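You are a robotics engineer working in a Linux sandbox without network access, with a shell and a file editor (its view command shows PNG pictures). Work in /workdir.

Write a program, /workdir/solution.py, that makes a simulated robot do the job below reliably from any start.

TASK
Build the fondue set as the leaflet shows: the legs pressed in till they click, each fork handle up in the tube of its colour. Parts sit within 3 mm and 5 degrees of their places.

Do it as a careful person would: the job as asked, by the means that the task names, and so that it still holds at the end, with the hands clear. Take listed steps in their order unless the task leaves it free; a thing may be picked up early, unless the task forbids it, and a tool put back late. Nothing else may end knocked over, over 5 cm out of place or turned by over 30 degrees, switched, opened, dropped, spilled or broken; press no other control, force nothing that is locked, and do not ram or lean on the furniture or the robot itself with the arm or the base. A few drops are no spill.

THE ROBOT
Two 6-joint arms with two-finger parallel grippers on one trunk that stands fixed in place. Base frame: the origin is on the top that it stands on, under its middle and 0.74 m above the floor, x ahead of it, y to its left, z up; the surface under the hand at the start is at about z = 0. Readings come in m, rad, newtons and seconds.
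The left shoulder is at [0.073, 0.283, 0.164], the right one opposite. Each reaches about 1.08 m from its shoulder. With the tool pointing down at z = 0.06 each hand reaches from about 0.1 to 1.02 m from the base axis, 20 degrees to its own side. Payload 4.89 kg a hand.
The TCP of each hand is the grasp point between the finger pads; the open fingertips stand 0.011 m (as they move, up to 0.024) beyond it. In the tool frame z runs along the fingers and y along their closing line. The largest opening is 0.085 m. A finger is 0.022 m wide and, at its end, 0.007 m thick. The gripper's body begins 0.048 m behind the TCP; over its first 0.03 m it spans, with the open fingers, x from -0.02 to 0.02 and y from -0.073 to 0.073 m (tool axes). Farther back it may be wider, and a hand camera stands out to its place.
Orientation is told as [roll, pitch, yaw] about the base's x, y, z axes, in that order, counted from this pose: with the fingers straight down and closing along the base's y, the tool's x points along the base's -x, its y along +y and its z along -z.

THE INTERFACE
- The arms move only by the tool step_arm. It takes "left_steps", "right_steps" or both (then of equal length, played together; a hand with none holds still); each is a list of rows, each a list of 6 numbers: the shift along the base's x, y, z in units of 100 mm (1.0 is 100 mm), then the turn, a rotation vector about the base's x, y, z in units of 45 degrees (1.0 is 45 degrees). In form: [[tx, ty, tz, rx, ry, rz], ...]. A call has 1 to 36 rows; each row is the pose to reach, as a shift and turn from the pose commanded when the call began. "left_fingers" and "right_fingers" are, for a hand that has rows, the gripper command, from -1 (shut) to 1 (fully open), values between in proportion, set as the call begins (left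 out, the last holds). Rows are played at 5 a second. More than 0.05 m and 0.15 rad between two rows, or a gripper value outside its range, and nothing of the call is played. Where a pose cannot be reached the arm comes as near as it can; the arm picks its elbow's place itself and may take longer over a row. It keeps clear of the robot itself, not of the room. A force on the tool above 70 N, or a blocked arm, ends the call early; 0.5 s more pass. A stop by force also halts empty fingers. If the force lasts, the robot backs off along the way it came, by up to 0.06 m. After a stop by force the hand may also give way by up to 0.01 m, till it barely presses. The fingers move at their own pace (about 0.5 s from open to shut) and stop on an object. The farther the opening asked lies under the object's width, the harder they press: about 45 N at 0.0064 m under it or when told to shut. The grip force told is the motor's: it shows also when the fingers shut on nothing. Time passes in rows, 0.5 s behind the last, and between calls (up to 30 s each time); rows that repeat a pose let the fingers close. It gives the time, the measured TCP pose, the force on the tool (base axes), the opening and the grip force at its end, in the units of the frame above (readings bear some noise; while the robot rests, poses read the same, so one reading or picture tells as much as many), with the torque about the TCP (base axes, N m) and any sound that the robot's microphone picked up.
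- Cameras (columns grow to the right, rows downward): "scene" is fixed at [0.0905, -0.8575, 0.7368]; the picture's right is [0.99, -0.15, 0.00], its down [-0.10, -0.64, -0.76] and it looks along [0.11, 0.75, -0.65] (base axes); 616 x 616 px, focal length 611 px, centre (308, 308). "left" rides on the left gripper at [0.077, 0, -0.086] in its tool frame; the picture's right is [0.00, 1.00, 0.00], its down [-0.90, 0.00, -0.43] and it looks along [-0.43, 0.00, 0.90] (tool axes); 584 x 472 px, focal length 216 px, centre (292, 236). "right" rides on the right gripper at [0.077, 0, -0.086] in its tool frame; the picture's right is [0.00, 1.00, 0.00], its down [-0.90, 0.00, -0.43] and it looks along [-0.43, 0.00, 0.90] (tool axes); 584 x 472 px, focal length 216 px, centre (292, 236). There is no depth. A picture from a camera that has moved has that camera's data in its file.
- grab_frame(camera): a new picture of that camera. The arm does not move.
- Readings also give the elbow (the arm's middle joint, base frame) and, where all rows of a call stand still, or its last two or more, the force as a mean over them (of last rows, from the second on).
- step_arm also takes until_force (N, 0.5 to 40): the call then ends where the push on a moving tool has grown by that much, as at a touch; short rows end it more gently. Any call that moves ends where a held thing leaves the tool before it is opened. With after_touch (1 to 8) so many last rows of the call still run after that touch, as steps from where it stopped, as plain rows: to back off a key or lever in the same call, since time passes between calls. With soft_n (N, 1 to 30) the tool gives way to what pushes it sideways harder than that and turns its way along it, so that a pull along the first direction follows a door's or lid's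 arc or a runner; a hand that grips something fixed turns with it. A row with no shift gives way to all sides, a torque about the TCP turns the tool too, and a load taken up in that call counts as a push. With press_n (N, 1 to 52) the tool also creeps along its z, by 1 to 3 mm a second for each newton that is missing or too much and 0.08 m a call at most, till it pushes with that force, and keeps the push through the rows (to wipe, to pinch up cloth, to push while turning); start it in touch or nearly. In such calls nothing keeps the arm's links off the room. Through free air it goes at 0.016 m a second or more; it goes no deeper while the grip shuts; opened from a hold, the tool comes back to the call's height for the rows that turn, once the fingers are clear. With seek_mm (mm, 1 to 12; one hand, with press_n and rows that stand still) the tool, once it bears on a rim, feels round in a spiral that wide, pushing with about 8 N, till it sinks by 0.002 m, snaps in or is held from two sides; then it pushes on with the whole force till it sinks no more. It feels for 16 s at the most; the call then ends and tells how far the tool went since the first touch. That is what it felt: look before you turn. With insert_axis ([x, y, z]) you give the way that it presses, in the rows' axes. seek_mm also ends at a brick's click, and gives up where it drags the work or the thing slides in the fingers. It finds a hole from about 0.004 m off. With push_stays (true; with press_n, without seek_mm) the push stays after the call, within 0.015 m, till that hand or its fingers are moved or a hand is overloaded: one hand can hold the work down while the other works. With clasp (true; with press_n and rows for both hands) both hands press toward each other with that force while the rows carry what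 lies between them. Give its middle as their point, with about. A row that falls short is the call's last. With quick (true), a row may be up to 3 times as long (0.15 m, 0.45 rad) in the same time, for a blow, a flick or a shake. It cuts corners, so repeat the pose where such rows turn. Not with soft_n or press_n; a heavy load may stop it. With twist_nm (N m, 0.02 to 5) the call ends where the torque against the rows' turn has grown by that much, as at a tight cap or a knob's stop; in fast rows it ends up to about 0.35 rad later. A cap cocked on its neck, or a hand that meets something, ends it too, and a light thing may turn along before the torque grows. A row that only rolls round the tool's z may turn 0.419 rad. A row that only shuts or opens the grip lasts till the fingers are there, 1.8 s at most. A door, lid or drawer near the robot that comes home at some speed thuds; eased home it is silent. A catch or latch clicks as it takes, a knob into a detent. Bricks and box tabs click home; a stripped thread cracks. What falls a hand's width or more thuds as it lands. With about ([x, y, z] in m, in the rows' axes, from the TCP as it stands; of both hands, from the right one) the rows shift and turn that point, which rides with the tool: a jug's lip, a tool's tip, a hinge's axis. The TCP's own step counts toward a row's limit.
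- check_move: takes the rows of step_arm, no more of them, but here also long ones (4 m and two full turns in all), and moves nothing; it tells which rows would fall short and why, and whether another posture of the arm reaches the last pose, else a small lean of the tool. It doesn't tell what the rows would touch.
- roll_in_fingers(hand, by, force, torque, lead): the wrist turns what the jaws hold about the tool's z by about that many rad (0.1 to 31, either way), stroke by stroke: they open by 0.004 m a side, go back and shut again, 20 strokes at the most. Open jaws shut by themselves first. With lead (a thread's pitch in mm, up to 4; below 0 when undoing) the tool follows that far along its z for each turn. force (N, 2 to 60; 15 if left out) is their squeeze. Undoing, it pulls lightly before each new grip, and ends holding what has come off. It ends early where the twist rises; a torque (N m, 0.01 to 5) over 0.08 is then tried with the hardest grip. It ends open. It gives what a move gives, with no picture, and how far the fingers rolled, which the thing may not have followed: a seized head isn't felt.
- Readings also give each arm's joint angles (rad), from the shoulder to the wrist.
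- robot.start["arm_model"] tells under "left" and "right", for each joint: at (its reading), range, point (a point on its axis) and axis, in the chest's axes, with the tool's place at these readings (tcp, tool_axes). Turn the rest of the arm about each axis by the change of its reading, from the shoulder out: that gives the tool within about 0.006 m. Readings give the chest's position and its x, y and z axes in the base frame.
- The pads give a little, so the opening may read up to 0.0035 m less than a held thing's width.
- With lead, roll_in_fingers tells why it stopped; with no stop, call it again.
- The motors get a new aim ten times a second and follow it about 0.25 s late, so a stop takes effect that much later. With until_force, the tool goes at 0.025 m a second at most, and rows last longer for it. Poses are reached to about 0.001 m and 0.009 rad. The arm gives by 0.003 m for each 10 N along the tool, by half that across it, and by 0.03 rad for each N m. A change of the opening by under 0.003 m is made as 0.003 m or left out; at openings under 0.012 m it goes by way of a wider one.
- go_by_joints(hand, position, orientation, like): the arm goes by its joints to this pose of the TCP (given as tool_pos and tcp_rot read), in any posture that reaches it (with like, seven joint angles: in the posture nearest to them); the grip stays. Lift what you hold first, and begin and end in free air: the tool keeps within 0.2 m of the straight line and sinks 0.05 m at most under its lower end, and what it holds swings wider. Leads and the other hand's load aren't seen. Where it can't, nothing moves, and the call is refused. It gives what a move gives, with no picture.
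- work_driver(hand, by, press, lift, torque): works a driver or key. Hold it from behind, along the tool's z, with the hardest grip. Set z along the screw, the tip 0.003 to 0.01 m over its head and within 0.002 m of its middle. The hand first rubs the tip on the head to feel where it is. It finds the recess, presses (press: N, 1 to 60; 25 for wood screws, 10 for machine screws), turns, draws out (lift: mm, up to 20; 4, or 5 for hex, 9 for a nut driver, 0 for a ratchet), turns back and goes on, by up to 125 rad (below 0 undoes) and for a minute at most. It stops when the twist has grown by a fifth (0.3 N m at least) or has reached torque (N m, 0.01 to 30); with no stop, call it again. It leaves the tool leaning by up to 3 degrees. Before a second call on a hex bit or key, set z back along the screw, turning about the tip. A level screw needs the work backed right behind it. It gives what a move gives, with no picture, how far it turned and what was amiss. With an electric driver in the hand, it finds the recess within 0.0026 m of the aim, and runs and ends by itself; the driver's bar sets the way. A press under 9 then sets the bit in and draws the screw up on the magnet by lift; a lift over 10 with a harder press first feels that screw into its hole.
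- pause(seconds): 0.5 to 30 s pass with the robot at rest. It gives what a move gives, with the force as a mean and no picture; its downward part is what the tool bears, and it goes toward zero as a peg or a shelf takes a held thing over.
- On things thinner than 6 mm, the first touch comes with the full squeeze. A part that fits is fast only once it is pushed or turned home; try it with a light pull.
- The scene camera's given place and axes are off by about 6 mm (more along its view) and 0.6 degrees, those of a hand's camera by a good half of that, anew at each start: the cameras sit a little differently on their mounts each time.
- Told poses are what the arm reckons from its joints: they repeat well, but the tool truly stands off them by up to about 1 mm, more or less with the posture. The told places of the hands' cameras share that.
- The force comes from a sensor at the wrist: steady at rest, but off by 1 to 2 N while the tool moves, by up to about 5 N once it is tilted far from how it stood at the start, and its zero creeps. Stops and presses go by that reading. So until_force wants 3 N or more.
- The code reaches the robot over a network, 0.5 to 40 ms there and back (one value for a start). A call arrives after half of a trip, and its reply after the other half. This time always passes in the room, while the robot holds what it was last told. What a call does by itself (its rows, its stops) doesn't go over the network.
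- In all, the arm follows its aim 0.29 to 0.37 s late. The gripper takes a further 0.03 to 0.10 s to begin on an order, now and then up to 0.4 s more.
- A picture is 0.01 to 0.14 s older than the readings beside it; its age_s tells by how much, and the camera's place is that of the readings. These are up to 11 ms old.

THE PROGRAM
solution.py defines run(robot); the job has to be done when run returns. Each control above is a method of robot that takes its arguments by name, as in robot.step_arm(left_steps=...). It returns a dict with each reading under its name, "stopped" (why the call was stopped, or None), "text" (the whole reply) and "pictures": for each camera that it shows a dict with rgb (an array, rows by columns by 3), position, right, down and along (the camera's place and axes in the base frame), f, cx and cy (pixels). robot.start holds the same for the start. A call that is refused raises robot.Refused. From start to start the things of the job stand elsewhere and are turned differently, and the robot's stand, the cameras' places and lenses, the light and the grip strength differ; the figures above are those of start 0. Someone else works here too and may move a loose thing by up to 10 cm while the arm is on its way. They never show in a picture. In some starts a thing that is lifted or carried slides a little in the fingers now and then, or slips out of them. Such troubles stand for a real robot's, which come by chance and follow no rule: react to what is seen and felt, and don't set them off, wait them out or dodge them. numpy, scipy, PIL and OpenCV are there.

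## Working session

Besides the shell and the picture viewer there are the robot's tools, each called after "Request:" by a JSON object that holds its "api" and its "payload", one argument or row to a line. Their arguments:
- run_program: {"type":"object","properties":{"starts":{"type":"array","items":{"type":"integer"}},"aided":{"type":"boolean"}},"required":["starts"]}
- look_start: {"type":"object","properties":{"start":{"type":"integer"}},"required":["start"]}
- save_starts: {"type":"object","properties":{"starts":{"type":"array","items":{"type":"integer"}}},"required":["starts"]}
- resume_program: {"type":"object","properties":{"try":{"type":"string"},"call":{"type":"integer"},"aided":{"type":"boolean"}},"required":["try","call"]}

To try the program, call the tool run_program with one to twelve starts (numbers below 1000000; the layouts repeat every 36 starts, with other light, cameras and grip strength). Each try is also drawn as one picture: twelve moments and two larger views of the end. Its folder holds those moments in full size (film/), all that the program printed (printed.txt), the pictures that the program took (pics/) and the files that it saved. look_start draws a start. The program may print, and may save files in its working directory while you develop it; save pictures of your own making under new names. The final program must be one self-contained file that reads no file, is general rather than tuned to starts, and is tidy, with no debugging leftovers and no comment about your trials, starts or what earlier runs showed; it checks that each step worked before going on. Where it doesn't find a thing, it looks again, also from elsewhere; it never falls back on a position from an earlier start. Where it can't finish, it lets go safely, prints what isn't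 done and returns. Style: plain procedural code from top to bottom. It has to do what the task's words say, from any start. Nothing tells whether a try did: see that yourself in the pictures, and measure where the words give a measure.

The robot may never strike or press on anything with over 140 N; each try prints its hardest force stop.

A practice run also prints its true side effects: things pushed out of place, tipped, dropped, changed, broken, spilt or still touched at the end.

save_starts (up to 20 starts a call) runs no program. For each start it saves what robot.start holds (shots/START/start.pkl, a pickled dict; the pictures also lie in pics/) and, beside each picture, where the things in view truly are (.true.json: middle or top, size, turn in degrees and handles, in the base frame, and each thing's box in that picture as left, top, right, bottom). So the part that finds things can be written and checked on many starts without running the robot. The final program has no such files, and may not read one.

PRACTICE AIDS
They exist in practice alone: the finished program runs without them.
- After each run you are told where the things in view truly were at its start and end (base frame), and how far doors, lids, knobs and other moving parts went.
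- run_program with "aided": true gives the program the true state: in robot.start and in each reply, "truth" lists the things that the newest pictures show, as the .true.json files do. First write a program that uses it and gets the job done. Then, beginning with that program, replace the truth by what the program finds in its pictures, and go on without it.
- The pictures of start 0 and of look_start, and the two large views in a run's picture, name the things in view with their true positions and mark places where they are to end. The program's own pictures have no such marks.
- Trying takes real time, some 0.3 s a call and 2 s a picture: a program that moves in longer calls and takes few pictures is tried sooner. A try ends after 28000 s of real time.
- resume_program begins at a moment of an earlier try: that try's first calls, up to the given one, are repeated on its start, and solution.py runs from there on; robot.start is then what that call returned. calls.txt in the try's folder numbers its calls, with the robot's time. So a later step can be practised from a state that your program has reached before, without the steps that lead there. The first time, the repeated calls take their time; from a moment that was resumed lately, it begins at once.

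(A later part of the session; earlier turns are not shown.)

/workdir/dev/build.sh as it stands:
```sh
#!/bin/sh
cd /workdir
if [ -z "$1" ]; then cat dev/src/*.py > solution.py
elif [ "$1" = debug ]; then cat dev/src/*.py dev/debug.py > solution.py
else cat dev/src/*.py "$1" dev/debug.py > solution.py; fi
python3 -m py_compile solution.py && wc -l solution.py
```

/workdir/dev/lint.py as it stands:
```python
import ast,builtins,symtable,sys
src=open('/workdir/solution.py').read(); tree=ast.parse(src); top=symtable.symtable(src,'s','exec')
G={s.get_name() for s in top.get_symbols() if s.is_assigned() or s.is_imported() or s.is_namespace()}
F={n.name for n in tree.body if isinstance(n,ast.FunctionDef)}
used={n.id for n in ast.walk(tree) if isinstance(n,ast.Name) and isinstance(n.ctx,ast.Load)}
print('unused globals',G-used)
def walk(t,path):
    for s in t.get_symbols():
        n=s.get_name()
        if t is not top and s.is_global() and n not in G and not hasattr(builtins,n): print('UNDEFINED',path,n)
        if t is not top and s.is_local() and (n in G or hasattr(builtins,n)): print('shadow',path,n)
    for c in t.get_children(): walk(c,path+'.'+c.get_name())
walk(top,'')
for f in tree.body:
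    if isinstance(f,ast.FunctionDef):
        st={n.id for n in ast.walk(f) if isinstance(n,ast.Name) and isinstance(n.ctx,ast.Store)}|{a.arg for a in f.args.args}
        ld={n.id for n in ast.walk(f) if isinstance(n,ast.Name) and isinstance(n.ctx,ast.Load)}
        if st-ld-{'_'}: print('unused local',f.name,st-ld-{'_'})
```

Request:
{"api": "run_program", "payload": {
  "starts": [415,416,417,418,419,420,421,422,423,424,425,434],
  "aided": true
}}

```text
start 415: the program ran to its end; ended at 1238 s after 656 calls; force stops 0; side effects: none; picture: runs/043_start415/film.png
truly, at the start (base frame, m): basalt board middle [0.312, -0.038, 0.036], turned -18.0 degrees; burner cup middle [0.285, -0.534, 0.012], turned 79.0 degrees; fuel tin middle [0.205, -0.275, 0.016], turned 105.0 degrees; flame crown middle [0.095, -0.234, 0.009], turned -145.0 degrees; stand ring middle [0.36, 0.185, 0.005], turned -89.0 degrees; enamel caquelon middle [0.449, -0.392, 0.035], turned 168.0 degrees; green dipping fork middle [0.262, 0.379, 0.101], turned -95.0 degrees; blue dipping fork middle [0.316, 0.374, 0.101], turned -95.0 degrees; yellow dipping fork middle [0.371, 0.369, 0.101], turned -95.0 degrees; red dipping fork middle [0.426, 0.364, 0.101], turned -95.0 degrees; stand leg middle [0.177, 0.263, 0.057], turned 64.0 degrees; stand leg middle [0.153, 0.213, 0.057], turned 64.0 degrees; stand leg middle [0.129, 0.164, 0.057], turned 64.0 degrees; fork rack middle [0.344, 0.372, 0.016], turned -5.0 degrees; leaflet middle [0.647, -0.017, 0.133], turned -90.0 degrees; leg rack middle [0.153, 0.213, 0.016], turned -116.0 degrees
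truly, at the end (base frame, m): basalt board middle [0.312, -0.038, 0.036], turned -18.0 degrees; burner cup middle [0.311, -0.039, 0.028], turned 95.0 degrees; flame crown middle [0.311, -0.037, 0.049], turned -118.0 degrees; stand ring middle [0.312, -0.038, 0.109], turned -137.0 degrees; enamel caquelon middle [0.312, -0.039, 0.137], turned 162.0 degrees; green dipping fork middle [0.234, 0.063, 0.109], turned -154.0 degrees; blue dipping fork middle [0.39, -0.139, 0.109], turned -154.0 degrees; yellow dipping fork middle [0.433, -0.002, 0.109], turned -135.0 degrees; red dipping fork middle [0.192, -0.075, 0.109], turned -175.0 degrees; stand leg middle [0.356, -0.087, 0.065], turned 15.0 degrees; stand leg middle [0.247, -0.052, 0.065], turned 31.0 degrees; leg rack middle [0.154, 0.213, 0.016], turned -116.0 degrees; fork rack middle [0.343, 0.372, 0.016], turned -6.0 degrees
The fondue set is built.

start 416: the program ran to its end; ended at 1183 s after 702 calls; force stops 0; side effects: none; picture: runs/043_start416/film.png
truly, at the start (base frame, m): basalt board middle [0.228, -0.01, 0.036], turned -4.0 degrees; burner cup middle [0.425, 0.039, 0.012], turned -44.0 degrees; fuel tin middle [0.235, -0.211, 0.016], turned 176.0 degrees; flame crown middle [0.147, -0.252, 0.009], turned 51.0 degrees; stand ring middle [0.359, 0.204, 0.005], turned 13.0 degrees; enamel caquelon middle [0.407, -0.227, 0.035], turned 166.0 degrees; green dipping fork middle [0.401, 0.37, 0.101], turned -59.0 degrees; blue dipping fork middle [0.448, 0.398, 0.101], turned -59.0 degrees; yellow dipping fork middle [0.495, 0.427, 0.101], turned -59.0 degrees; red dipping fork middle [0.543, 0.455, 0.101], turned -59.0 degrees; stand leg middle [0.201, 0.354,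 0.057], turned 68.0 degrees; stand leg middle [0.18, 0.303, 0.057], turned 68.0 degrees; stand leg middle [0.16, 0.251, 0.057], turned 68.0 degrees; leg rack middle [0.18, 0.302, 0.016], turned -112.0 degrees; fork rack middle [0.472, 0.412, 0.016], turned 31.0 degrees; leaflet middle [0.651, 0.069, 0.133], turned -91.0 degrees
truly, at the end (base frame, m): basalt board middle [0.228, -0.01, 0.036], turned -4.0 degrees; stand ring middle [0.228, -0.01, 0.109], turned -4.0 degrees; enamel caquelon middle [0.228, -0.01, 0.137], turned 175.0 degrees; green dipping fork middle [0.129, 0.069, 0.109], turned -138.0 degrees; blue dipping fork middle [0.327, -0.089, 0.109], turned -127.0 degrees; yellow dipping fork middle [0.338, 0.054, 0.109], turned -106.0 degrees; red dipping fork middle [0.118, -0.073, 0.109], turned -139.0 degrees; stand leg middle [0.168, -0.039, 0.065], turned 19.0 degrees; stand leg middle [0.282, -0.047, 0.065], turned 94.0 degrees; leg rack middle [0.18, 0.302, 0.016], turned -112.0 degrees
The fondue set is built.

start 417: the program ran to its end; ended at 836 s after 476 calls; force stops 0; side effects: none; picture: runs/043_start417/film.png
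truly, at the start (base frame, m): basalt board middle [0.389, -0.097, 0.036], turned -177.0 degrees; burner cup middle [0.194, -0.194, 0.012], turned 75.0 degrees; fuel tin middle [0.246, -0.339, 0.016], turned -168.0 degrees; flame crown middle [0.203, -0.438, 0.009], turned -148.0 degrees; stand ring middle [0.428, 0.161, 0.005], turned 16.0 degrees; enamel caquelon middle [0.419, -0.362, 0.035], turned 153.0 degrees; green dipping fork middle [0.293, 0.356, 0.101], turned -67.0 degrees; blue dipping fork middle [0.343, 0.378, 0.101], turned -67.0 degrees; yellow dipping fork middle [0.394, 0.399, 0.101], turned -67.0 degrees; red dipping fork middle [0.445, 0.421, 0.101], turned -67.0 degrees; stand leg middle [0.272, 0.213, 0.057], turned 51.0 degrees; stand leg middle [0.237, 0.17, 0.057], turned 51.0 degrees; stand leg middle [0.203, 0.127, 0.057], turned 51.0 degrees; leaflet middle [0.651, -0.08, 0.133], turned -91.0 degrees; fork rack middle [0.369, 0.389, 0.016], turned 23.0 degrees
truly, at the end (base frame, m): basalt board middle [0.389, -0.097, 0.036], turned -177.0 degrees; stand ring middle [0.389, -0.096, 0.109], turned -57.0 degrees; enamel caquelon middle [0.389, -0.097, 0.137], turned -177.0 degrees; green dipping fork middle [0.499, -0.162, 0.109], turned -123.0 degrees; blue dipping fork middle [0.28, -0.03, 0.109], turned -120.0 degrees; yellow dipping fork middle [0.29, -0.175, 0.109], turned -139.0 degrees; red dipping fork middle [0.49, -0.018, 0.109], turned -108.0 degrees; stand leg middle [0.33, -0.067, 0.065], turned 24.0 degrees; stand leg middle [0.393, -0.162, 0.065], turned 9.0 degrees; fork rack middle [0.369, 0.389, 0.016], turned 23.0 degrees
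The fondue set is built.

start 418: the program ran to its end; ended at 686 s after 375 calls; force stops 0; side effects: none; picture: runs/043_start418/film.png
truly, at the start (base frame, m): basalt board middle [0.368, -0.002, 0.036], turned -87.0 degrees; burner cup middle [0.142, -0.057, 0.012], turned -76.0 degrees; fuel tin middle [0.13, -0.283, 0.016], turned 36.0 degrees; flame crown middle [0.234, -0.257, 0.009], turned 125.0 degrees; stand ring middle [0.409, 0.284, 0.005], turned -77.0 degrees; enamel caquelon middle [0.397, -0.235, 0.035], turned -90.0 degrees; green dipping fork middle [0.279, 0.47, 0.101], turned -93.0 degrees; blue dipping fork middle [0.333, 0.467, 0.101], turned -93.0 degrees; yellow dipping fork middle [0.388, 0.464, 0.101], turned -93.0 degrees; red dipping fork middle [0.443, 0.461, 0.101], turned -93.0 degrees; stand leg middle [0.201, 0.195, 0.057], turned 58.0 degrees; stand leg middle [0.172, 0.148, 0.057], turned 58.0 degrees; stand leg middle [0.143, 0.102, 0.057], turned 58.0 degrees; leaflet middle [0.633, -0.041, 0.133], turned -93.0 degrees; red tape gun middle [0.329, 1.114, 0.029], turned 10.0 degrees; leg rack middle [0.172, 0.148, 0.016], turned -122.0 degrees
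truly, at the end (base frame, m): basalt board middle [0.368, -0.002, 0.036], turned -87.0 degrees; burner cup middle [0.368, -0.002, 0.028], turned -148.0 degrees; flame crown middle [0.368, -0.002, 0.049], turned 143.0 degrees; stand ring middle [0.368, -0.002, 0.109], turned -87.0 degrees; enamel caquelon middle [0.368, -0.001, 0.137], turned 93.0 degrees; green dipping fork middle [0.434, 0.107, 0.109], turned -166.0 degrees; blue dipping fork middle [0.3, -0.11, 0.109], turned 165.0 degrees; yellow dipping fork middle [0.445, -0.104, 0.109], turned -165.0 degrees; red dipping fork middle [0.291, 0.1, 0.109], turned -150.0 degrees; stand leg middle [0.332, 0.053, 0.065], turned 46.0 degrees; stand leg middle [0.433, 0.001, 0.065], turned 31.0 degrees; stand leg middle [0.337, -0.061, 0.065], turned 31.0 degrees; leg rack middle [0.172, 0.148, 0.016], turned -122.0 degrees
The fondue set is built.

start 419: the program ran to its end; ended at 636 s after 361 calls; force stops 0; side effects: none; picture: runs/043_start419/film.png
truly, at the start (base frame, m): basalt board middle [0.383, 0.059, 0.036], turned -79.0 degrees; burner cup middle [0.07, -0.13, 0.012], turned 44.0 degrees; fuel tin middle [0.146, -0.002, 0.016], turned -2.0 degrees; flame crown middle [0.221, -0.329, 0.009], turned 162.0 degrees; stand ring middle [0.396, 0.315, 0.005], turned 178.0 degrees; enamel caquelon middle [0.403, -0.206, 0.035], turned -144.0 degrees; yellow dipping fork middle [0.305, 0.522, 0.101], turned -61.0 degrees; red dipping fork middle [0.354, 0.549, 0.101], turned -61.0 degrees; stand leg middle [0.194, 0.26, 0.057], turned 94.0 degrees; stand leg middle [0.198, 0.205, 0.057], turned 94.0 degrees; stand leg middle [0.202, 0.15, 0.057], turned 94.0 degrees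; leaflet middle [0.643, 0.113, 0.133], turned -86.0 degrees; fork rack middle [0.281, 0.509, 0.016], turned 29.0 degrees
truly, at the end (base frame, m): basalt board middle [0.383, 0.059, 0.036], turned -79.0 degrees; burner cup middle [0.383, 0.058, 0.028], turned 25.0 degrees; flame crown middle [0.384, 0.057, 0.049], turned -157.0 degrees; stand ring middle [0.384, 0.059, 0.109], turned 161.0 degrees; enamel caquelon middle [0.383, 0.06, 0.137], turned -79.0 degrees; green dipping fork middle [0.434, 0.176, 0.109], turned -111.0 degrees; blue dipping fork middle [0.332, -0.057, 0.109], turned -156.0 degrees; yellow dipping fork middle [0.474, -0.031, 0.109], turned -157.0 degrees; red dipping fork middle [0.294, 0.148, 0.109], turned -140.0 degrees; stand leg middle [0.448, 0.071, 0.065], turned 60.0 degrees; stand leg middle [0.361, -0.004, 0.065], turned 75.0 degrees; stand leg middle [0.34, 0.109, 0.065], turned 89.0 degrees; leg rack middle [0.198, 0.205, 0.016], turned -86.0 degrees
The fondue set is built.

start 420: the program ran to its end; ended at 902 s after 528 calls; force stops 0; side effects: none; picture: runs/043_start420/film.png
truly, at the start (base frame, m): basalt board middle [0.362, -0.055, 0.036], turned -96.0 degrees; burner cup middle [0.16, -0.053, 0.012], turned -112.0 degrees; fuel tin middle [0.355, -0.42, 0.016], turned -9.0 degrees; flame crown middle [0.248, -0.388, 0.009], turned 96.0 degrees; stand ring middle [0.418, 0.197, 0.005], turned -72.0 degrees; enamel caquelon middle [0.407, -0.295, 0.035], turned 177.0 degrees; green dipping fork middle [0.316, 0.399, 0.101], turned -102.0 degrees; blue dipping fork middle [0.37, 0.388, 0.101], turned -102.0 degrees; yellow dipping fork middle [0.423, 0.376, 0.101], turned -102.0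 degrees; red dipping fork middle [0.477, 0.364, 0.101], turned -102.0 degrees; stand leg middle [0.147, 0.255, 0.057], turned 110.0 degrees; stand leg middle [0.165, 0.204, 0.057], turned 110.0 degrees; stand leg middle [0.184, 0.152, 0.057], turned 110.0 degrees; fork rack middle [0.396, 0.382, 0.016], turned -12.0 degrees; leaflet middle [0.643, -0.057, 0.133], turned -88.0 degrees; leg rack middle [0.165, 0.204, 0.016], turned -70.0 degrees
truly, at the end (base frame, m): basalt board middle [0.362, -0.055, 0.036], turned -96.0 degrees; stand ring middle [0.361, -0.055, 0.109], turned -96.0 degrees; enamel caquelon middle [0.363, -0.055, 0.137], turned -96.0 degrees; green dipping fork middle [0.445, 0.042, 0.109], turned -169.0 degrees; blue dipping fork middle [0.279, -0.151, 0.109], turned -175.0 degrees; yellow dipping fork middle [0.422, -0.167, 0.109], turned -169.0 degrees; red dipping fork middle [0.302, 0.057, 0.109], turned -154.0 degrees; stand leg middle [0.323, -0.108, 0.065], turned 58.0 degrees; leg rack middle [0.166, 0.203, 0.016], turned -70.0 degrees
The fondue set is built.

start 421: the program ran to its end; ended at 902 s after 527 calls; force stops 0; side effects: none; picture: runs/043_start421/film.png
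truly, at the start (base frame, m): basalt board middle [0.381, 0.139, 0.036], turned -90.0 degrees; burner cup middle [0.219, -0.066, 0.012], turned -65.0 degrees; fuel tin middle [0.158, 0.054, 0.016], turned -17.0 degrees; flame crown middle [0.179, -0.331, 0.009], turned 117.0 degrees; stand ring middle [0.426, 0.41, 0.005], turned 168.0 degrees; enamel caquelon middle [0.384, -0.159, 0.035], turned -110.0 degrees; green dipping fork middle [0.297, 0.628, 0.101], turned -112.0 degrees; blue dipping fork middle [0.348, 0.607, 0.101], turned -112.0 degrees; yellow dipping fork middle [0.399, 0.587, 0.101], turned -112.0 degrees; red dipping fork middle [0.45, 0.566, 0.101], turned -112.0 degrees; stand leg middle [0.276, 0.456, 0.057], turned 84.0 degrees; stand leg middle [0.27, 0.401, 0.057], turned 84.0 degrees; stand leg middle [0.264, 0.347, 0.057], turned 84.0 degrees; leaflet middle [0.605, 0.087, 0.133], turned -86.0 degrees
truly, at the end (base frame, m): basalt board middle [0.381, 0.139, 0.036], turned -90.0 degrees; burner cup middle [0.382, 0.139, 0.028], turned -64.0 degrees; flame crown middle [0.381, 0.139, 0.049], turned -169.0 degrees; stand ring middle [0.382, 0.139, 0.109], turned 150.0 degrees; enamel caquelon middle [0.382, 0.139, 0.137], turned -90.0 degrees; green dipping fork middle [0.453, 0.244, 0.109], turned -171.0 degrees; blue dipping fork middle [0.31, 0.034, 0.109], turned 113.0 degrees; yellow dipping fork middle [0.453, 0.034, 0.109], turned -174.0 degrees; red dipping fork middle [0.309, 0.245, 0.109], turned -173.0 degrees; stand leg middle [0.348, 0.196, 0.065], turned 53.0 degrees; stand leg middle [0.349, 0.082, 0.065], turned -36.0 degrees; stand leg middle [0.447, 0.14, 0.065], turned -2.0 degrees; leg rack middle [0.269, 0.401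, 0.016], turned -97.0 degrees; leaflet middle [0.605, 0.087, 0.133], turned -86.0 degrees
The fondue set is built.

start 422: the program ran to its end; ended at 1087 s after 665 calls; force stops 0; side effects: none; picture: runs/043_start422/film.png
truly, at the start (base frame, m): basalt board middle [0.408, -0.144, 0.036], turned -85.0 degrees; fuel tin middle [0.214, -0.305, 0.016], turned -108.0 degrees; flame crown middle [0.205, -0.179, 0.009], turned 8.0 degrees; stand ring middle [0.389, 0.156, 0.005], turned -85.0 degrees; enamel caquelon middle [0.438, -0.489, 0.035], turned -80.0 degrees; green dipping fork middle [0.162, 0.29, 0.101], turned -92.0 degrees; blue dipping fork middle [0.217, 0.289, 0.101], turned -91.0 degrees; yellow dipping fork middle [0.272, 0.287, 0.101], turned -92.0 degrees; red dipping fork middle [0.327, 0.286, 0.101], turned -92.0 degrees; stand leg middle [0.184, 0.065, 0.057], turned 116.0 degrees; stand leg middle [0.208, 0.016, 0.057], turned 116.0 degrees; stand leg middle [0.233, -0.033, 0.057], turned 116.0 degrees; leaflet middle [0.639, -0.077, 0.133], turned -93.0 degrees
truly, at the end (base frame, m): basalt board middle [0.408, -0.144, 0.036], turned -85.0 degrees; stand ring middle [0.408, -0.144, 0.109], turned -85.0 degrees; enamel caquelon middle [0.408, -0.144, 0.137], turned -85.0 degrees; green dipping fork middle [0.47, -0.033, 0.109], turned -117.0 degrees; blue dipping fork middle [0.345, -0.255, 0.109], turned -143.0 degrees; yellow dipping fork middle [0.488, -0.242, 0.109], turned -145.0 degrees; red dipping fork middle [0.326, -0.046, 0.109], turned -131.0 degrees; stand leg middle [0.38, -0.204, 0.065], turned 76.0 degrees; stand leg middle [0.37, -0.09, 0.065], turned 136.0 degrees; fork rack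 middle [0.244, 0.288, 0.016], turned -1.0 degrees; leaflet middle [0.639, -0.077, 0.133], turned -93.0 degrees
The fondue set is built.

start 423: the program ran to its end; ended at 686 s after 397 calls; force stops 0; side effects: none; picture: runs/043_start423/film.png
truly, at the start (base frame, m): basalt board middle [0.367, -0.002, 0.036], turned -91.0 degrees; burner cup middle [0.207, -0.108, 0.012], turned 109.0 degrees; fuel tin middle [0.239, -0.262, 0.016], turned 103.0 degrees; flame crown middle [0.219, -0.365, 0.009], turned 157.0 degrees; stand ring middle [0.408, 0.266, 0.005], turned 77.0 degrees; enamel caquelon middle [0.408, -0.269, 0.035], turned -104.0 degrees; green dipping fork middle [0.245, 0.404, 0.101], turned -87.0 degrees; blue dipping fork middle [0.3, 0.407, 0.101], turned -87.0 degrees; yellow dipping fork middle [0.355, 0.41, 0.101], turned -87.0 degrees; red dipping fork middle [0.41, 0.413, 0.101], turned -87.0 degrees; stand leg middle [0.198, 0.273, 0.057], turned 99.0 degrees; stand leg middle [0.206, 0.218, 0.057], turned 99.0 degrees; stand leg middle [0.214, 0.164, 0.057], turned 99.0 degrees; leaflet middle [0.652, -0.023, 0.133], turned -89.0 degrees; fork rack middle [0.328, 0.408, 0.016], turned 3.0 degrees
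truly, at the end (base frame, m): basalt board middle [0.367, -0.001, 0.036], turned -91.0 degrees; burner cup middle [0.367, -0.001, 0.028], turned 108.0 degrees; flame crown middle [0.367, -0.001, 0.049], turned -144.0 degrees; stand ring middle [0.366, -0.001, 0.109], turned 29.0 degrees; enamel caquelon middle [0.367, -0.001, 0.137], turned -91.0 degrees; green dipping fork middle [0.44, 0.102, 0.109], turned -112.0 degrees; blue dipping fork middle [0.294, -0.105, 0.109], turned -163.0 degrees; yellow dipping fork middle [0.437, -0.107, 0.109], turned -164.0 degrees; red dipping fork middle [0.295, 0.104, 0.109], turned -133.0 degrees; stand leg middle [0.433, -0.002, 0.065], turned 38.0 degrees; stand leg middle [0.333, -0.058, 0.065], turned 68.0 degrees; fork rack middle [0.327, 0.408, 0.016], turned 3.0 degrees
The fondue set is built.

start 424: the program ran to its end; ended at 807 s after 477 calls; force stops 0; side effects: none; picture: runs/043_start424/film.png
truly, at the start (base frame, m): basalt board middle [0.388, 0.122, 0.036], turned -102.0 degrees; burner cup middle [0.256, -0.326, 0.012], turned -160.0 degrees; flame crown middle [0.087, 0.075, 0.009], turned -137.0 degrees; stand ring middle [0.425, 0.411, 0.005], turned 92.0 degrees; enamel caquelon middle [0.449, -0.184, 0.035], turned 6.0 degrees; green dipping fork middle [0.218, 0.577, 0.101], turned -100.0 degrees; blue dipping fork middle [0.272, 0.567, 0.101], turned -100.0 degrees; yellow dipping fork middle [0.326, 0.557, 0.101], turned -100.0 degrees; red dipping fork middle [0.38, 0.548, 0.101], turned -100.0 degrees; stand leg middle [0.229, 0.43, 0.057], turned 92.0 degrees; stand leg middle [0.231, 0.376, 0.057], turned 92.0 degrees; stand leg middle [0.233, 0.321,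 0.057], turned 92.0 degrees; leaflet middle [0.633, 0.14, 0.133], turned -92.0 degrees; fork rack middle [0.299, 0.562, 0.016], turned -10.0 degrees; leg rack middle [0.231, 0.376, 0.016], turned -88.0 degrees
truly, at the end (base frame, m): basalt board middle [0.388, 0.122, 0.036], turned -102.0 degrees; burner cup middle [0.388, 0.122, 0.028], turned -127.0 degrees; flame crown middle [0.388, 0.122, 0.049], turned -60.0 degrees; stand ring middle [0.389, 0.122, 0.109], turned 18.0 degrees; enamel caquelon middle [0.389, 0.122, 0.137], turned 78.0 degrees; green dipping fork middle [0.48, 0.21, 0.109], turned 158.0 degrees; blue dipping fork middle [0.296, 0.034, 0.109], turned 156.0 degrees; yellow dipping fork middle [0.437, 0.004, 0.109], turned -174.0 degrees; red dipping fork middle [0.339, 0.239, 0.109], turned -157.0 degrees; stand leg middle [0.453, 0.109, 0.065], turned 38.0 degrees; stand leg middle [0.368, 0.185, 0.065], turned 65.0 degrees; stand leg middle [0.344, 0.073, 0.065], turned 81.0 degrees; leg rack middle [0.231, 0.376, 0.016], turned -88.0 degrees; leaflet middle [0.633, 0.14, 0.133], turned -92.0 degrees
The fondue set is built.

start 425: the program ran to its end; ended at 1149 s after 659 calls; force stops 0; side effects: none; picture: runs/043_start425/film.png
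truly, at the start (base frame, m): basalt board middle [0.349, -0.014, 0.036], turned 79.0 degrees; burner cup middle [0.148, 0.077, 0.012], turned 70.0 degrees; fuel tin middle [0.126, -0.186, 0.016], turned -171.0 degrees; flame crown middle [0.231, -0.438, 0.009], turned -106.0 degrees; stand ring middle [0.437, 0.312, 0.005], turned 71.0 degrees; enamel caquelon middle [0.427, -0.312, 0.035], turned -6.0 degrees; green dipping fork middle [0.304, 0.5, 0.101], turned -85.0 degrees; blue dipping fork middle [0.359, 0.505, 0.101], turned -85.0 degrees; yellow dipping fork middle [0.414, 0.51, 0.101], turned -85.0 degrees; red dipping fork middle [0.469, 0.515, 0.101], turned -85.0 degrees; stand leg middle [0.238, 0.337, 0.057], turned 112.0 degrees; stand leg middle [0.258, 0.286, 0.057], turned 112.0 degrees; stand leg middle [0.279, 0.235, 0.057], turned 112.0 degrees; leaflet middle [0.652, 0.019, 0.133], turned -90.0 degrees; fork rack middle [0.387, 0.508, 0.016], turned 5.0 degrees
truly, at the end (base frame, m): basalt board middle [0.349, -0.014, 0.036], turned 79.0 degrees; burner cup middle [0.349, -0.014, 0.028], turned 59.0 degrees; flame crown middle [0.348, -0.014, 0.049], turned -29.0 degrees; stand ring middle [0.349, -0.015, 0.109], turned 78.0 degrees; enamel caquelon middle [0.349, -0.014, 0.137], turned 79.0 degrees; green dipping fork middle [0.259, -0.102, 0.109], turned 174.0 degrees; blue dipping fork middle [0.44, 0.074, 0.109], turned -151.0 degrees; yellow dipping fork middle [0.3, 0.102, 0.109], turned -145.0 degrees; red dipping fork middle [0.398, -0.132, 0.109], turned -155.0 degrees; stand leg middle [0.37, -0.077, 0.065], turned 85.0 degrees; stand leg middle [0.285, -0.001, 0.065], turned 70.0 degrees; stand leg middle [0.393, 0.035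, 0.065], turned 101.0 degrees; leg rack middle [0.258, 0.286, 0.016], turned -69.0 degrees
The fondue set is built.

start 434: the program ran to its end; ended at 1028 s after 589 calls; force stops 0; side effects: none; picture: runs/043_start434/film.png
truly, at the start (base frame, m): basalt board middle [0.284, 0.196, 0.036], turned -175.0 degrees; burner cup middle [0.153, -0.18, 0.012], turned -61.0 degrees; fuel tin middle [0.169, 0.018, 0.016], turned -135.0 degrees; flame crown middle [0.122, -0.297, 0.009], turned -148.0 degrees; stand ring middle [0.435, 0.419, 0.005], turned -100.0 degrees; enamel caquelon middle [0.373, -0.111, 0.035], turned -17.0 degrees; green dipping fork middle [0.334, 0.614, 0.101], turned -103.0 degrees; blue dipping fork middle [0.387, 0.601, 0.101], turned -103.0 degrees; yellow dipping fork middle [0.441, 0.588, 0.101], turned -103.0 degrees; red dipping fork middle [0.494, 0.576, 0.101], turned -103.0 degrees; stand leg middle [0.219, 0.505, 0.057], turned 98.0 degrees; stand leg middle [0.227, 0.45, 0.057], turned 98.0 degrees; stand leg middle [0.235, 0.396, 0.057], turned 98.0 degrees; leaflet middle [0.633, 0.04, 0.133], turned -96.0 degrees; fork rack middle [0.414, 0.595, 0.016], turned -13.0 degrees; leg rack middle [0.227, 0.45, 0.016], turned -82.0 degrees
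truly, at the end (base frame, m): basalt board middle [0.284, 0.196, 0.036], turned -175.0 degrees; burner cup middle [0.284, 0.196, 0.028], turned -13.0 degrees; flame crown middle [0.284, 0.196, 0.049], turned -69.0 degrees; stand ring middle [0.284, 0.196, 0.109], turned -175.0 degrees; enamel caquelon middle [0.284, 0.197, 0.137], turned 5.0 degrees; green dipping fork middle [0.394, 0.134, 0.109], turned -174.0 degrees; blue dipping fork middle [0.172, 0.258, 0.109], turned 94.0 degrees; yellow dipping fork middle [0.185, 0.116, 0.109], turned 171.0 degrees; red dipping fork middle [0.383, 0.277, 0.109], turned -130.0 degrees; stand leg middle [0.338, 0.234, 0.065], turned 83.0 degrees; stand leg middle [0.289, 0.131, 0.065], turned 28.0 degrees; stand leg middle [0.224, 0.224, 0.065], turned 88.0 degrees
The fondue set is built.
```

```bash
cd /workdir; python3 dev/s.py 43 | sed 's/ STOP@[0-9]*\( t\||\)/\1/g; s/|\(red\|gre\|blu\|yel\):[lr] t*\(|\| \|$\)/|/g' | cut -c1-420
```

```text
415 n=656 t=1238.1 cpu 109.4 S@1 r|cup:r none@45 FAIL@41 S@50 r|tin:l SLIP@115 FAIL@105|tin:r none@125 none@127 FAIL@123 S@130 r i0.83|tin:l|cro:l|fir:l12|thi:r|sec:r|rin:l|pot:r|yel:r t|yel:r t|yel:r tt|yel:r t|yel:r t|blu:r t|blu:r tt|gre:l12|red:r t|red:l|yel:r|pot:l|blu:r|gre:l|
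    FINAL cup 1.4/0 tin 0.0/0 cro 1.4/0 rin 0.0/0 caq 1.0/0/y0 gre 0.4/0 blu 0.4/0 yel 1.1/0 red 2.3/1 The fondue set is built.
416 n=702 t=1182.5 cpu 88.69 S@1 r|cup:l|tin:l|cro:l|thi:r|fir:r|sec:r|rin:l|pot:r|yel:r t|yel:l|blu:r t|blu:r ttt|blu:r ttt|gre:l tttt|gre:l t|red:l tt|red:r|yel:l t|yel:l tt|pot:l|blu:l|gre:l|red:r|yel:r|pot:l|blu:r|gre:r|
    FINAL cup 0.0/0 tin 1.0/0 cro 1.0/0 rin 0.0/0 caq 0.0/0/y-1 gre 0.7/0 blu 0.7/0 yel 0.6/0 red 1.5/0 The fondue set is built.
417 n=476 t=836.0 cpu 56.94 S@1 r|cup:r|tin:l short@100|cro:l12|sec:r|thi:l|fir:r|rin:l|pot:r|red:l|gre:l|blu:r t|blu:r tt|yel:l|red:l|gre:r|pot:l|blu:r|
    FINAL cup 0.0/0 tin 0.0/0 cro 0.0/0 rin 1.0/0 caq 0.0/0/y0 gre 2.0/0 blu 0.7/0 yel 2.2/1 red 1.6/0 The fondue set is built.
418 n=375 t=686.5 cpu 51.11 S@1 r|cup:r|tin:l|cro:l|fir:r|sec:r|thi:r|rin:l|pot:r none@262 FAIL@258 S@267 r|yel:r t|gre:l12|red:l|blu:r|pot:r|yel:r|gre:r|red:r|
    FINAL cup 0.0/0 tin 0.0/0 cro 0.0/0 rin 0.0/0 caq 1.0/0/y0 gre 0.6/0 blu 1.7/0 yel 1.0/0 red 1.0/0 The fondue set is built.
419 n=361 t=636.3 cpu 49.93 S@1 r|cup:r|tin:l|cro:l|fir:r|thi:r|sec:l|rin:l|pot:r|blu:l12 t|blu:l|gre:l24|red:r|yel:l|pot:r|blu:l|gre:l|
    FINAL cup 1.0/0 tin 1.4/0 cro 2.2/0 rin 1.0/0 caq 1.0/0/y0 gre 0.4/0 blu 0.9/0 yel 0.7/0 red 1.7/0 The fondue set is built.
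420 n=528 t=901.8 cpu 69.73 S@1 r|cup:l|tin:r|cro:l|fir:r|sec:r|thi:r|rin:l|pot:r|yel:l|red:l|blu:r tt|blu:r t|blu:r t|blu:r tt|gre:r|pot:r|yel:r|red:l|blu:l|gre:l|pot:r|yel:r|red:r|
    FINAL cup 0.0/0 tin 0.0/0 cro 0.0/0 rin 1.0/0 caq 1.0/0/y0 gre 0.4/0 blu 1.0/0 yel 0.6/0 red 0.6/0 The fondue set is built.
421 n=527 t=902.1 cpu 64.52 S@1 r r|cup:r|tin:r|cro:l|fir:l slid6@156 seek@163 seek@176 seek@189|thi:l|sec:l12|rin:l|pot:r|yel:r tt|yel:r t|yel:r t|blu:l|gre:l|yel:l|blu:r|gre:l|pot:l|
    FINAL cup 1.0/0 tin 1.0/0 cro 0.0/0 rin 1.0/0 caq 1.0/0/y0 gre 0.0/0 blu 1.0/0 yel 0.0/0 red 1.0/0 The fondue set is built.
422 n=665 t=1086.6 cpu 82.48 S@1 r|cup:r12|tin:l|cro:r|fir:r|sec:l|thi:r|rin:l|pot:r|yel:r|red:r tt|red:r t|red:r|gre:l tt|gre:l tt|gre:l tt|gre:l|yel:r|red:l|pot:r|blu:r|gre:r|yel:r|red:l|pot:r|
    FINAL tin 0.0/0 cro 0.0/0 rin 0.0/0 caq 0.0/0/y0 gre 0.6/0 blu 0.4/0 yel 0.9/0 red 1.2/0 cup 0.0/0 The fondue set is built.
423 n=397 t=686.2 cpu 51.36 S@1 r|cup:r|tin:r|cro:l|fir:r|sec:r|thi:l|rin:l|pot:r|gre:l12|yel:r t|red:l t|red:l t|blu:l|pot:l|gre:l|yel:l|red:r|
    FINAL cup 0.0/0 tin 0.0/0 cro 0.0/0 rin 1.0/0 caq 0.0/0/y0 gre 1.1/0 blu 0.9/0 yel 0.3/0 red 2.2/0 The fondue set is built.
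424 n=477 t=807.4 cpu 57.27 S@1 r|cup:l|tin:l|cro:l|fir:r12 seek@144|thi:r|sec:r|rin:l|pot:r|yel:r t|yel:r t|yel:l|blu:l tt|red:l|yel:r|gre:l|blu:r|pot:r|
    FINAL cup 0.0/0 tin 0.0/0 cro 0.0/0 rin 1.0/0 caq 1.0/0/y0 gre 0.4/0 blu 0.4/0 yel 0.5/0 red 0.8/0 The fondue set is built.
425 n=659 t=1148.8 cpu 110.1 S@1 r|cup:l|tin:l|cro:r24 SLIP@107 FAIL@99 S@112 r i0.64|cro:l12|thi:l|fir:l|sec:r|rin:l|pot:r SLIP@310 FAIL@300 S@315 r i0.79|blu:l SLIP@383 FAIL@365 t|red:l tt|red:l tt|yel:l|blu:l|pot:l|red:l|yel:r|gre:l t|gre:l t|blu:l|pot:l|red:l|yel:r|
    FINAL cup 0.0/0 tin 0.0/0 cro 1.0/0 rin 1.0/0 caq 0.0/0/y0 gre 1.5/1 blu 1.4/0 yel 1.8/0 red 2.0/0 tub 1029.4/0 sto 1021.1/0 The fondue set is built.
434 n=589 t=1028.4 cpu 73.29 S@1 r|cup:l|tin:r|cro:l12|fir:r12|sec:l24|thi:r|rin:l|pot:l|gre:l|yel:l t|blu:l12 t|gre:l|red:l|yel:r|pot:r|
    FINAL cup 0.0/0 tin 0.0/0 cro 0.0/0 rin 0.0/0 caq 1.0/0/y0 gre 1.0/0 blu 1.3/1 yel 1.1/0 red 0.7/0 sto 1133.9/0 The fondue set is built.
```

```bash
cd /workdir && sh dev/build.sh && python3 dev/lint.py; wc -l solution.py; awk 'length>120' solution.py | wc -l; tail -30 dev/ends.txt | cut -c1-220; cat dev/ends.py | head -70
```

```text
1922 solution.py
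unused globals {'run'}
shadow .grid.genexpr k
shadow .blocks_of kind
shadow .balls_of kind
shadow .plan_trip k
shadow .straight k
shadow .follow.genexpr k
shadow .robot_shapes k
shadow .make_view k
shadow .project k
shadow .project.genexpr k
shadow .edge_errors k
shadow .variants_of kind
shadow .refine kind
shadow .settle_fallen kind
shadow .find_part kind
shadow .is_possible kind
shadow .on_side kind
shadow .landings_of kind
shadow .locate kind
shadow .tool_on kind
shadow .grasps_on kind
shadow .side_grasp kind
shadow .side_grasps kind
shadow .tumbled_grasps kind
shadow .same_looking kind
shadow .same_looking k
shadow .best_release kind
shadow .best_release k
shadow .choose_grasp kind
shadow .choose_grasp k
shadow .resting_pose kind
shadow .choose_stopover kind
shadow .choose_stopover k
shadow .trace_fallen least
shadow .place_of kind
shadow .grip kind
shadow .lift_out kind
shadow .put kind
1922 solution.py
0
# start | board x y yaw | ring x y z yaw | pot x y z yaw | green blue yellow red (x y, z all given last) | legs x y z ...
20 | 206 -74 -6 | 205 -74 109 -5 | 206 -75 137 175 | 109 7 303 -156 318 -14 93 -136 109 | 146 -102 65 259 -113 65
21 | 389 -97 -177 | 389 -97 109 -57 | 390 -96 137 -177 | 497 -163 279 -31 288 -177 489 -19 109 | 330 -67 65 393 -163 65
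22 | 368 -2 -87 | 368 -2 109 -87 | 369 -1 137 -87 | 434 106 300 -111 445 -103 290 99 109 | 332 53 65 337 -61 65
23 | 383 59 -79 | 383 58 109 161 | 383 58 137 -80 | 434 175 332 -58 473 -31 293 148 109 | 448 71 65 361 -4 65
24 | 362 -55 -96 | 361 -54 109 -96 | 362 -55 137 -97 | 444 41 279 -151 421 -167 302 57 109 | 323 -108 65 335 6 65
25 | 381 139 -90 | 381 140 109 150 | 382 140 137 -90 | 452 246 309 34 454 36 nan nan 109 | 348 196 65 349 82 65 447 140 65
26 | 408 -144 -85 | 408 -145 109 -85 | 407 -145 137 -85 | 470 -34 346 -256 488 -243 327 -47 109 | 380 -204 65 370 -90 65
27 | 367 -1 -91 | 367 -2 109 29 | 367 -2 137 -91 | 440 103 293 -105 438 -108 296 104 109 | 333 -58 65 335 56 65
28 | 388 122 -102 | 389 122 109 18 | 389 121 137 78 | 481 210 296 34 438 5 339 239 109 | 344 73 65
29 | 349 -14 79 | 349 -15 109 79 | 349 -13 137 79 | 259 -105 440 75 300 102 399 -131 109 | 285 -1 65
import numpy as np,sys
T=np.array([(-105,72),(105,-72),(105,72),(-105,-72)]); S=66*np.array([[np.cos(a),np.sin(a)] for a in np.radians([90,210,330])])
def rows():
    for l in open('/workdir/dev/ends.txt'):
        if l[0]!='#' and l.strip(): yield [np.array(p.split(),float) for p in l.split('|')]
def R(a): a=np.radians(a); return np.array([[np.cos(a),-np.sin(a)],[np.sin(a),np.cos(a)]])
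if __name__=='__main__':
  for s,b,r,p,f,g in rows():
    if sys.argv[1:] and str(int(s[0])) not in sys.argv[1:]: continue
    F=f[:8].reshape(4,2); ok=np.isfinite(F[:,0])
    # the board's turn is printed to whole degrees: take the turn within that rounding that suits the tubes
    y=min(b[2]+np.arange(-.5,.51,.05),key=lambda y:np.nansum(((F-b[:2])@R(y)-T)**2))
    loc=lambda q:(q-b[:2])@R(y); n=np.linalg.norm; w=lambda a,P:(a+P/2)%P-P/2
    print(int(s[0]),'ring %.1f mm %+.0f deg z%d'%(n(loc(r[:2])),w(r[3]-y,120),r[2]),'| pot %.1f mm %+.0f deg z%d'%(n(loc(p[:2])),w(p[3]-y,180),p[2]),'| forks',np.round(n(loc(F)-T,axis=1),1),'z',f[8:],'| legs',[(round(float(n(loc(q[:2])-S,axis=1).min()),1),int(q[2])) for q in g.reshape(-1,3)])
```

Request:
{"api": "run_program", "payload": {
  "starts": [30,31,32,33,34,35]
}}

```text
start 30: the program ran to its end; ended at 1055 s after 615 calls; force stops 0; side effects: none; picture: runs/044_start30/film.png
truly, at the start (base frame, m): basalt board middle [0.314, -0.025, 0.036], turned -95.0 degrees; burner cup middle [0.124, -0.162, 0.012], turned -37.0 degrees; fuel tin middle [0.024, -0.285, 0.016], turned -155.0 degrees; flame crown middle [0.225, -0.442, 0.009], turned 136.0 degrees; stand ring middle [0.39, 0.284, 0.005], turned -96.0 degrees; enamel caquelon middle [0.3, -0.278, 0.035], turned 160.0 degrees; green dipping fork middle [0.288, 0.437, 0.101], turned -90.0 degrees; blue dipping fork middle [0.343, 0.437, 0.101], turned -90.0 degrees; yellow dipping fork middle [0.398, 0.436, 0.101], turned -90.0 degrees; stand leg middle [0.148, 0.289, 0.057], turned 56.0 degrees; stand leg middle [0.118, 0.244, 0.057], turned 56.0 degrees; stand leg middle [0.087, 0.198, 0.057], turned 56.0 degrees; leg rack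 middle [0.118, 0.244, 0.016], turned -124.0 degrees; leaflet middle [0.58, -0.044, 0.133], turned -85.0 degrees; fork rack middle [0.37, 0.436, 0.016], turned 0.0 degrees
truly, at the end (base frame, m): basalt board middle [0.314, -0.025, 0.036], turned -95.0 degrees; stand ring middle [0.314, -0.025, 0.109], turned -95.0 degrees; enamel caquelon middle [0.315, -0.025, 0.137], turned -95.0 degrees; green dipping fork middle [0.395, 0.073, 0.109], turned -169.0 degrees; blue dipping fork middle [0.233, -0.123, 0.109], turned 175.0 degrees; yellow dipping fork middle [0.377, -0.136, 0.109], turned -172.0 degrees; red dipping fork middle [0.252, 0.085, 0.109], turned -141.0 degrees; stand leg middle [0.276, -0.079, 0.065], turned 28.0 degrees; stand leg middle [0.38, -0.031, 0.065], turned 28.0 degrees; stand leg middle [0.286, 0.035, 0.065], turned 37.0 degrees; leg rack middle [0.119, 0.243, 0.016], turned -123.0 degrees
The fondue set is built.

start 31: the program ran to its end; ended at 848 s after 456 calls; force stops 0; side effects: none; picture: runs/044_start31/film.png
truly, at the start (base frame, m): basalt board middle [0.296, -0.086, 0.036], turned -91.0 degrees; burner cup middle [0.198, -0.472, 0.012], turned -130.0 degrees; fuel tin middle [0.105, -0.143, 0.016], turned -132.0 degrees; flame crown middle [0.165, -0.268, 0.009], turned -121.0 degrees; stand ring middle [0.311, 0.179, 0.005], turned -69.0 degrees; enamel caquelon middle [0.423, -0.409, 0.035], turned 73.0 degrees; green dipping fork middle [0.203, 0.331, 0.101], turned -62.0 degrees; blue dipping fork middle [0.252, 0.357, 0.101], turned -62.0 degrees; yellow dipping fork middle [0.3, 0.382, 0.101], turned -62.0 degrees; red dipping fork middle [0.349, 0.408, 0.101], turned -62.0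 degrees; stand leg middle [0.136, 0.207, 0.057], turned 83.0 degrees; stand leg middle [0.13, 0.152, 0.057], turned 83.0 degrees; stand leg middle [0.124, 0.098, 0.057], turned 83.0 degrees; leaflet middle [0.568, -0.047, 0.133], turned -90.0 degrees
truly, at the end (base frame, m): basalt board middle [0.296, -0.086, 0.036], turned -91.0 degrees; burner cup middle [0.296, -0.086, 0.028], turned -86.0 degrees; flame crown middle [0.296, -0.085, 0.049], turned -91.0 degrees; stand ring middle [0.296, -0.086, 0.109], turned -90.0 degrees; enamel caquelon middle [0.296, -0.086, 0.137], turned 89.0 degrees; green dipping fork middle [0.368, 0.018, 0.109], turned -93.0 degrees; blue dipping fork middle [0.223, -0.189, 0.109], turned -152.0 degrees; yellow dipping fork middle [0.366, -0.192, 0.109], turned -137.0 degrees; red dipping fork middle [0.225, 0.02, 0.109], turned -122.0 degrees; stand leg middle [0.362, -0.087, 0.065], turned 38.0 degrees; stand leg middle [0.262, -0.143, 0.065], turned 82.0 degrees; leg rack middle [0.13, 0.152, 0.016], turned -97.0 degrees; fork rack middle [0.275, 0.371, 0.016], turned 28.0 degrees
The fondue set is built.

start 32: the program ran to its end; ended at 792 s after 455 calls; force stops 0; side effects: none; picture: runs/044_start32/film.png
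truly, at the start (base frame, m): basalt board middle [0.366, -0.056, 0.036], turned -77.0 degrees; burner cup middle [0.14, -0.082, 0.012], turned -26.0 degrees; fuel tin middle [0.211, -0.247, 0.016], turned 25.0 degrees; flame crown middle [0.372, -0.508, 0.009], turned -21.0 degrees; stand ring middle [0.376, 0.222, 0.005], turned -78.0 degrees; enamel caquelon middle [0.401, -0.328, 0.035], turned -173.0 degrees; green dipping fork middle [0.225, 0.422, 0.101], turned -109.0 degrees; blue dipping fork middle [0.277, 0.404, 0.101], turned -109.0 degrees; yellow dipping fork middle [0.329, 0.386, 0.101], turned -109.0 degrees; red dipping fork middle [0.381, 0.368, 0.101], turned -109.0 degrees; stand leg middle [0.175, 0.228, 0.057], turned 52.0 degrees; stand leg middle [0.142, 0.184, 0.057], turned 52.0 degrees; stand leg middle [0.108, 0.14, 0.057], turned 52.0 degrees; leaflet middle [0.637, 0.078, 0.133], turned -87.0 degrees; fork rack middle [0.303, 0.395, 0.016], turned -19.0 degrees
truly, at the end (base frame, m): basalt board middle [0.366, -0.056, 0.036], turned -77.0 degrees; stand ring middle [0.365, -0.056, 0.109], turned -77.0 degrees; enamel caquelon middle [0.366, -0.056, 0.137], turned 103.0 degrees; green dipping fork middle [0.412, 0.062, 0.109], turned -157.0 degrees; blue dipping fork middle [0.318, -0.174, 0.109], turned -127.0 degrees; yellow dipping fork middle [0.459, -0.141, 0.109], turned 174.0 degrees; red dipping fork middle [0.272, 0.031, 0.109], turned -171.0 degrees; stand leg middle [0.32, -0.008, 0.065], turned 20.0 degrees; stand leg middle [0.346, -0.119, 0.065], turned -3.0 degrees; leg rack middle [0.141, 0.184, 0.016], turned -128.0 degrees
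The fondue set is built.

start 33: the program ran to its end; ended at 747 s after 433 calls; force stops 0; side effects: none; picture: runs/044_start33/film.png
truly, at the start (base frame, m): basalt board middle [0.363, 0.036, 0.036], turned -83.0 degrees; burner cup middle [0.201, 0.102, 0.012], turned 14.0 degrees; fuel tin middle [0.194, -0.022, 0.016], turned 3.0 degrees; flame crown middle [0.292, -0.407, 0.009], turned 142.0 degrees; stand ring middle [0.359, 0.36, 0.005], turned -89.0 degrees; enamel caquelon middle [0.441, -0.25, 0.035], turned -173.0 degrees; blue dipping fork middle [0.343, 0.529, 0.101], turned -110.0 degrees; yellow dipping fork middle [0.395, 0.51, 0.101], turned -110.0 degrees; red dipping fork middle [0.446, 0.491, 0.101], turned -110.0 degrees; stand leg middle [0.195, 0.352, 0.057], turned 105.0 degrees; stand leg middle [0.209, 0.299, 0.057], turned 105.0 degrees; stand leg middle [0.222, 0.245, 0.057], turned 105.0 degrees; leaflet middle [0.638, 0.121, 0.133], turned -89.0 degrees; fork rack middle [0.369, 0.519, 0.016], turned -20.0 degrees
truly, at the end (base frame, m): basalt board middle [0.363, 0.036, 0.036], turned -83.0 degrees; burner cup middle [0.363, 0.036, 0.028], turned 20.0 degrees; flame crown middle [0.362, 0.035, 0.049], turned -151.0 degrees; stand ring middle [0.363, 0.036, 0.109], turned -83.0 degrees; enamel caquelon middle [0.365, 0.035, 0.137], turned -83.0 degrees; green dipping fork middle [0.421, 0.149, 0.109], turned -163.0 degrees; blue dipping fork middle [0.305, -0.077, 0.109], turned 152.0 degrees; yellow dipping fork middle [0.448, -0.059, 0.109], turned -163.0 degrees; red dipping fork middle [0.28, 0.131, 0.109], turned -163.0 degrees; stand leg middle [0.323, 0.088, 0.065], turned 82.0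 degrees; stand leg middle [0.337, -0.025, 0.065], turned 96.0 degrees; leg rack middle [0.209, 0.299, 0.016], turned -75.0 degrees
The fondue set is built.

start 34: the program ran to its end; ended at 968 s after 599 calls; force stops 0; side effects: none; picture: runs/044_start34/film.png
truly, at the start (base frame, m): basalt board middle [0.285, 0.03, 0.036], turned -90.0 degrees; burner cup middle [0.124, -0.018, 0.012], turned 30.0 degrees; fuel tin middle [0.154, -0.157, 0.016], turned -122.0 degrees; flame crown middle [0.194, -0.388, 0.009], turned -19.0 degrees; stand ring middle [0.351, 0.292, 0.005], turned 84.0 degrees; enamel caquelon middle [0.349, -0.271, 0.035], turned 1.0 degrees; green dipping fork middle [0.278, 0.459, 0.101], turned -102.0 degrees; blue dipping fork middle [0.332, 0.448, 0.101], turned -102.0 degrees; yellow dipping fork middle [0.386, 0.437, 0.101], turned -102.0 degrees; red dipping fork middle [0.44, 0.426, 0.101], turned -102.0 degrees; stand leg middle [0.081, 0.222, 0.057], turned 112.0 degrees; stand leg middle [0.102, 0.171, 0.057], turned 112.0 degrees; stand leg middle [0.123, 0.12, 0.057], turned 112.0 degrees; fork rack middle [0.359, 0.442, 0.016], turned -12.0 degrees; leaflet middle [0.599, 0.073, 0.133], turned -91.0 degrees
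truly, at the end (base frame, m): basalt board middle [0.285, 0.03, 0.036], turned -90.0 degrees; stand ring middle [0.285, 0.031, 0.109], turned 30.0 degrees; enamel caquelon middle [0.286, 0.031, 0.137], turned 89.0 degrees; green dipping fork middle [0.356, 0.135, 0.109], turned -163.0 degrees; blue dipping fork middle [0.212, -0.075, 0.109], turned 169.0 degrees; yellow dipping fork middle [0.356, -0.075, 0.109], turned -172.0 degrees; red dipping fork middle [0.212, 0.135, 0.109], turned -150.0 degrees; stand leg middle [0.252, 0.087, 0.065], turned 97.0 degrees; stand leg middle [0.252, -0.027, 0.065], turned 81.0 degrees; stand leg middle [0.351, 0.03, 0.065], turned 82.0 degrees; leg rack middle [0.102, 0.171, 0.016], turned -68.0 degrees
The fondue set is built.

start 35: the program ran to its end; ended at 1018 s after 644 calls; force stops 0; side effects: none; picture: runs/044_start35/film.png
truly, at the start (base frame, m): basalt board middle [0.417, 0.125, 0.036], turned -89.0 degrees; burner cup middle [0.154, 0.086, 0.012], turned 164.0 degrees; fuel tin middle [0.256, 0.012, 0.016], turned -27.0 degrees; flame crown middle [0.157, -0.024, 0.009], turned -55.0 degrees; stand ring middle [0.358, 0.389, 0.005], turned -105.0 degrees; enamel caquelon middle [0.423, -0.153, 0.035], turned -100.0 degrees; green dipping fork middle [0.173, 0.578, 0.101], turned -68.0 degrees; blue dipping fork middle [0.224, 0.599, 0.101], turned -68.0 degrees; yellow dipping fork middle [0.275, 0.62, 0.101], turned -68.0 degrees; red dipping fork middle [0.326, 0.641, 0.101], turned -68.0 degrees; stand leg middle [0.211, 0.378, 0.057], turned 62.0 degrees; stand leg middle [0.186, 0.329, 0.057], turned 62.0 degrees; stand leg middle [0.16, 0.281, 0.057], turned 62.0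 degrees; leaflet middle [0.63, 0.235, 0.133], turned -88.0 degrees; leg rack middle [0.186, 0.329, 0.016], turned -118.0 degrees
truly, at the end (base frame, m): basalt board middle [0.417, 0.125, 0.036], turned -89.0 degrees; stand ring middle [0.417, 0.124, 0.109], turned -89.0 degrees; enamel caquelon middle [0.417, 0.125, 0.137], turned -88.0 degrees; green dipping fork middle [0.486, 0.231, 0.109], turned -142.0 degrees; blue dipping fork middle [0.347, 0.018, 0.109], turned 173.0 degrees; yellow dipping fork middle [0.491, 0.022, 0.109], turned -152.0 degrees; red dipping fork middle [0.342, 0.229, 0.109], turned -141.0 degrees; stand leg middle [0.385, 0.067, 0.065], turned 4.0 degrees; stand leg middle [0.382, 0.181, 0.065], turned 34.0 degrees; leg rack middle [0.186, 0.329, 0.016], turned -118.0 degrees; leaflet middle [0.63, 0.235, 0.133], turned -88.0 degrees
The fondue set is built.
```

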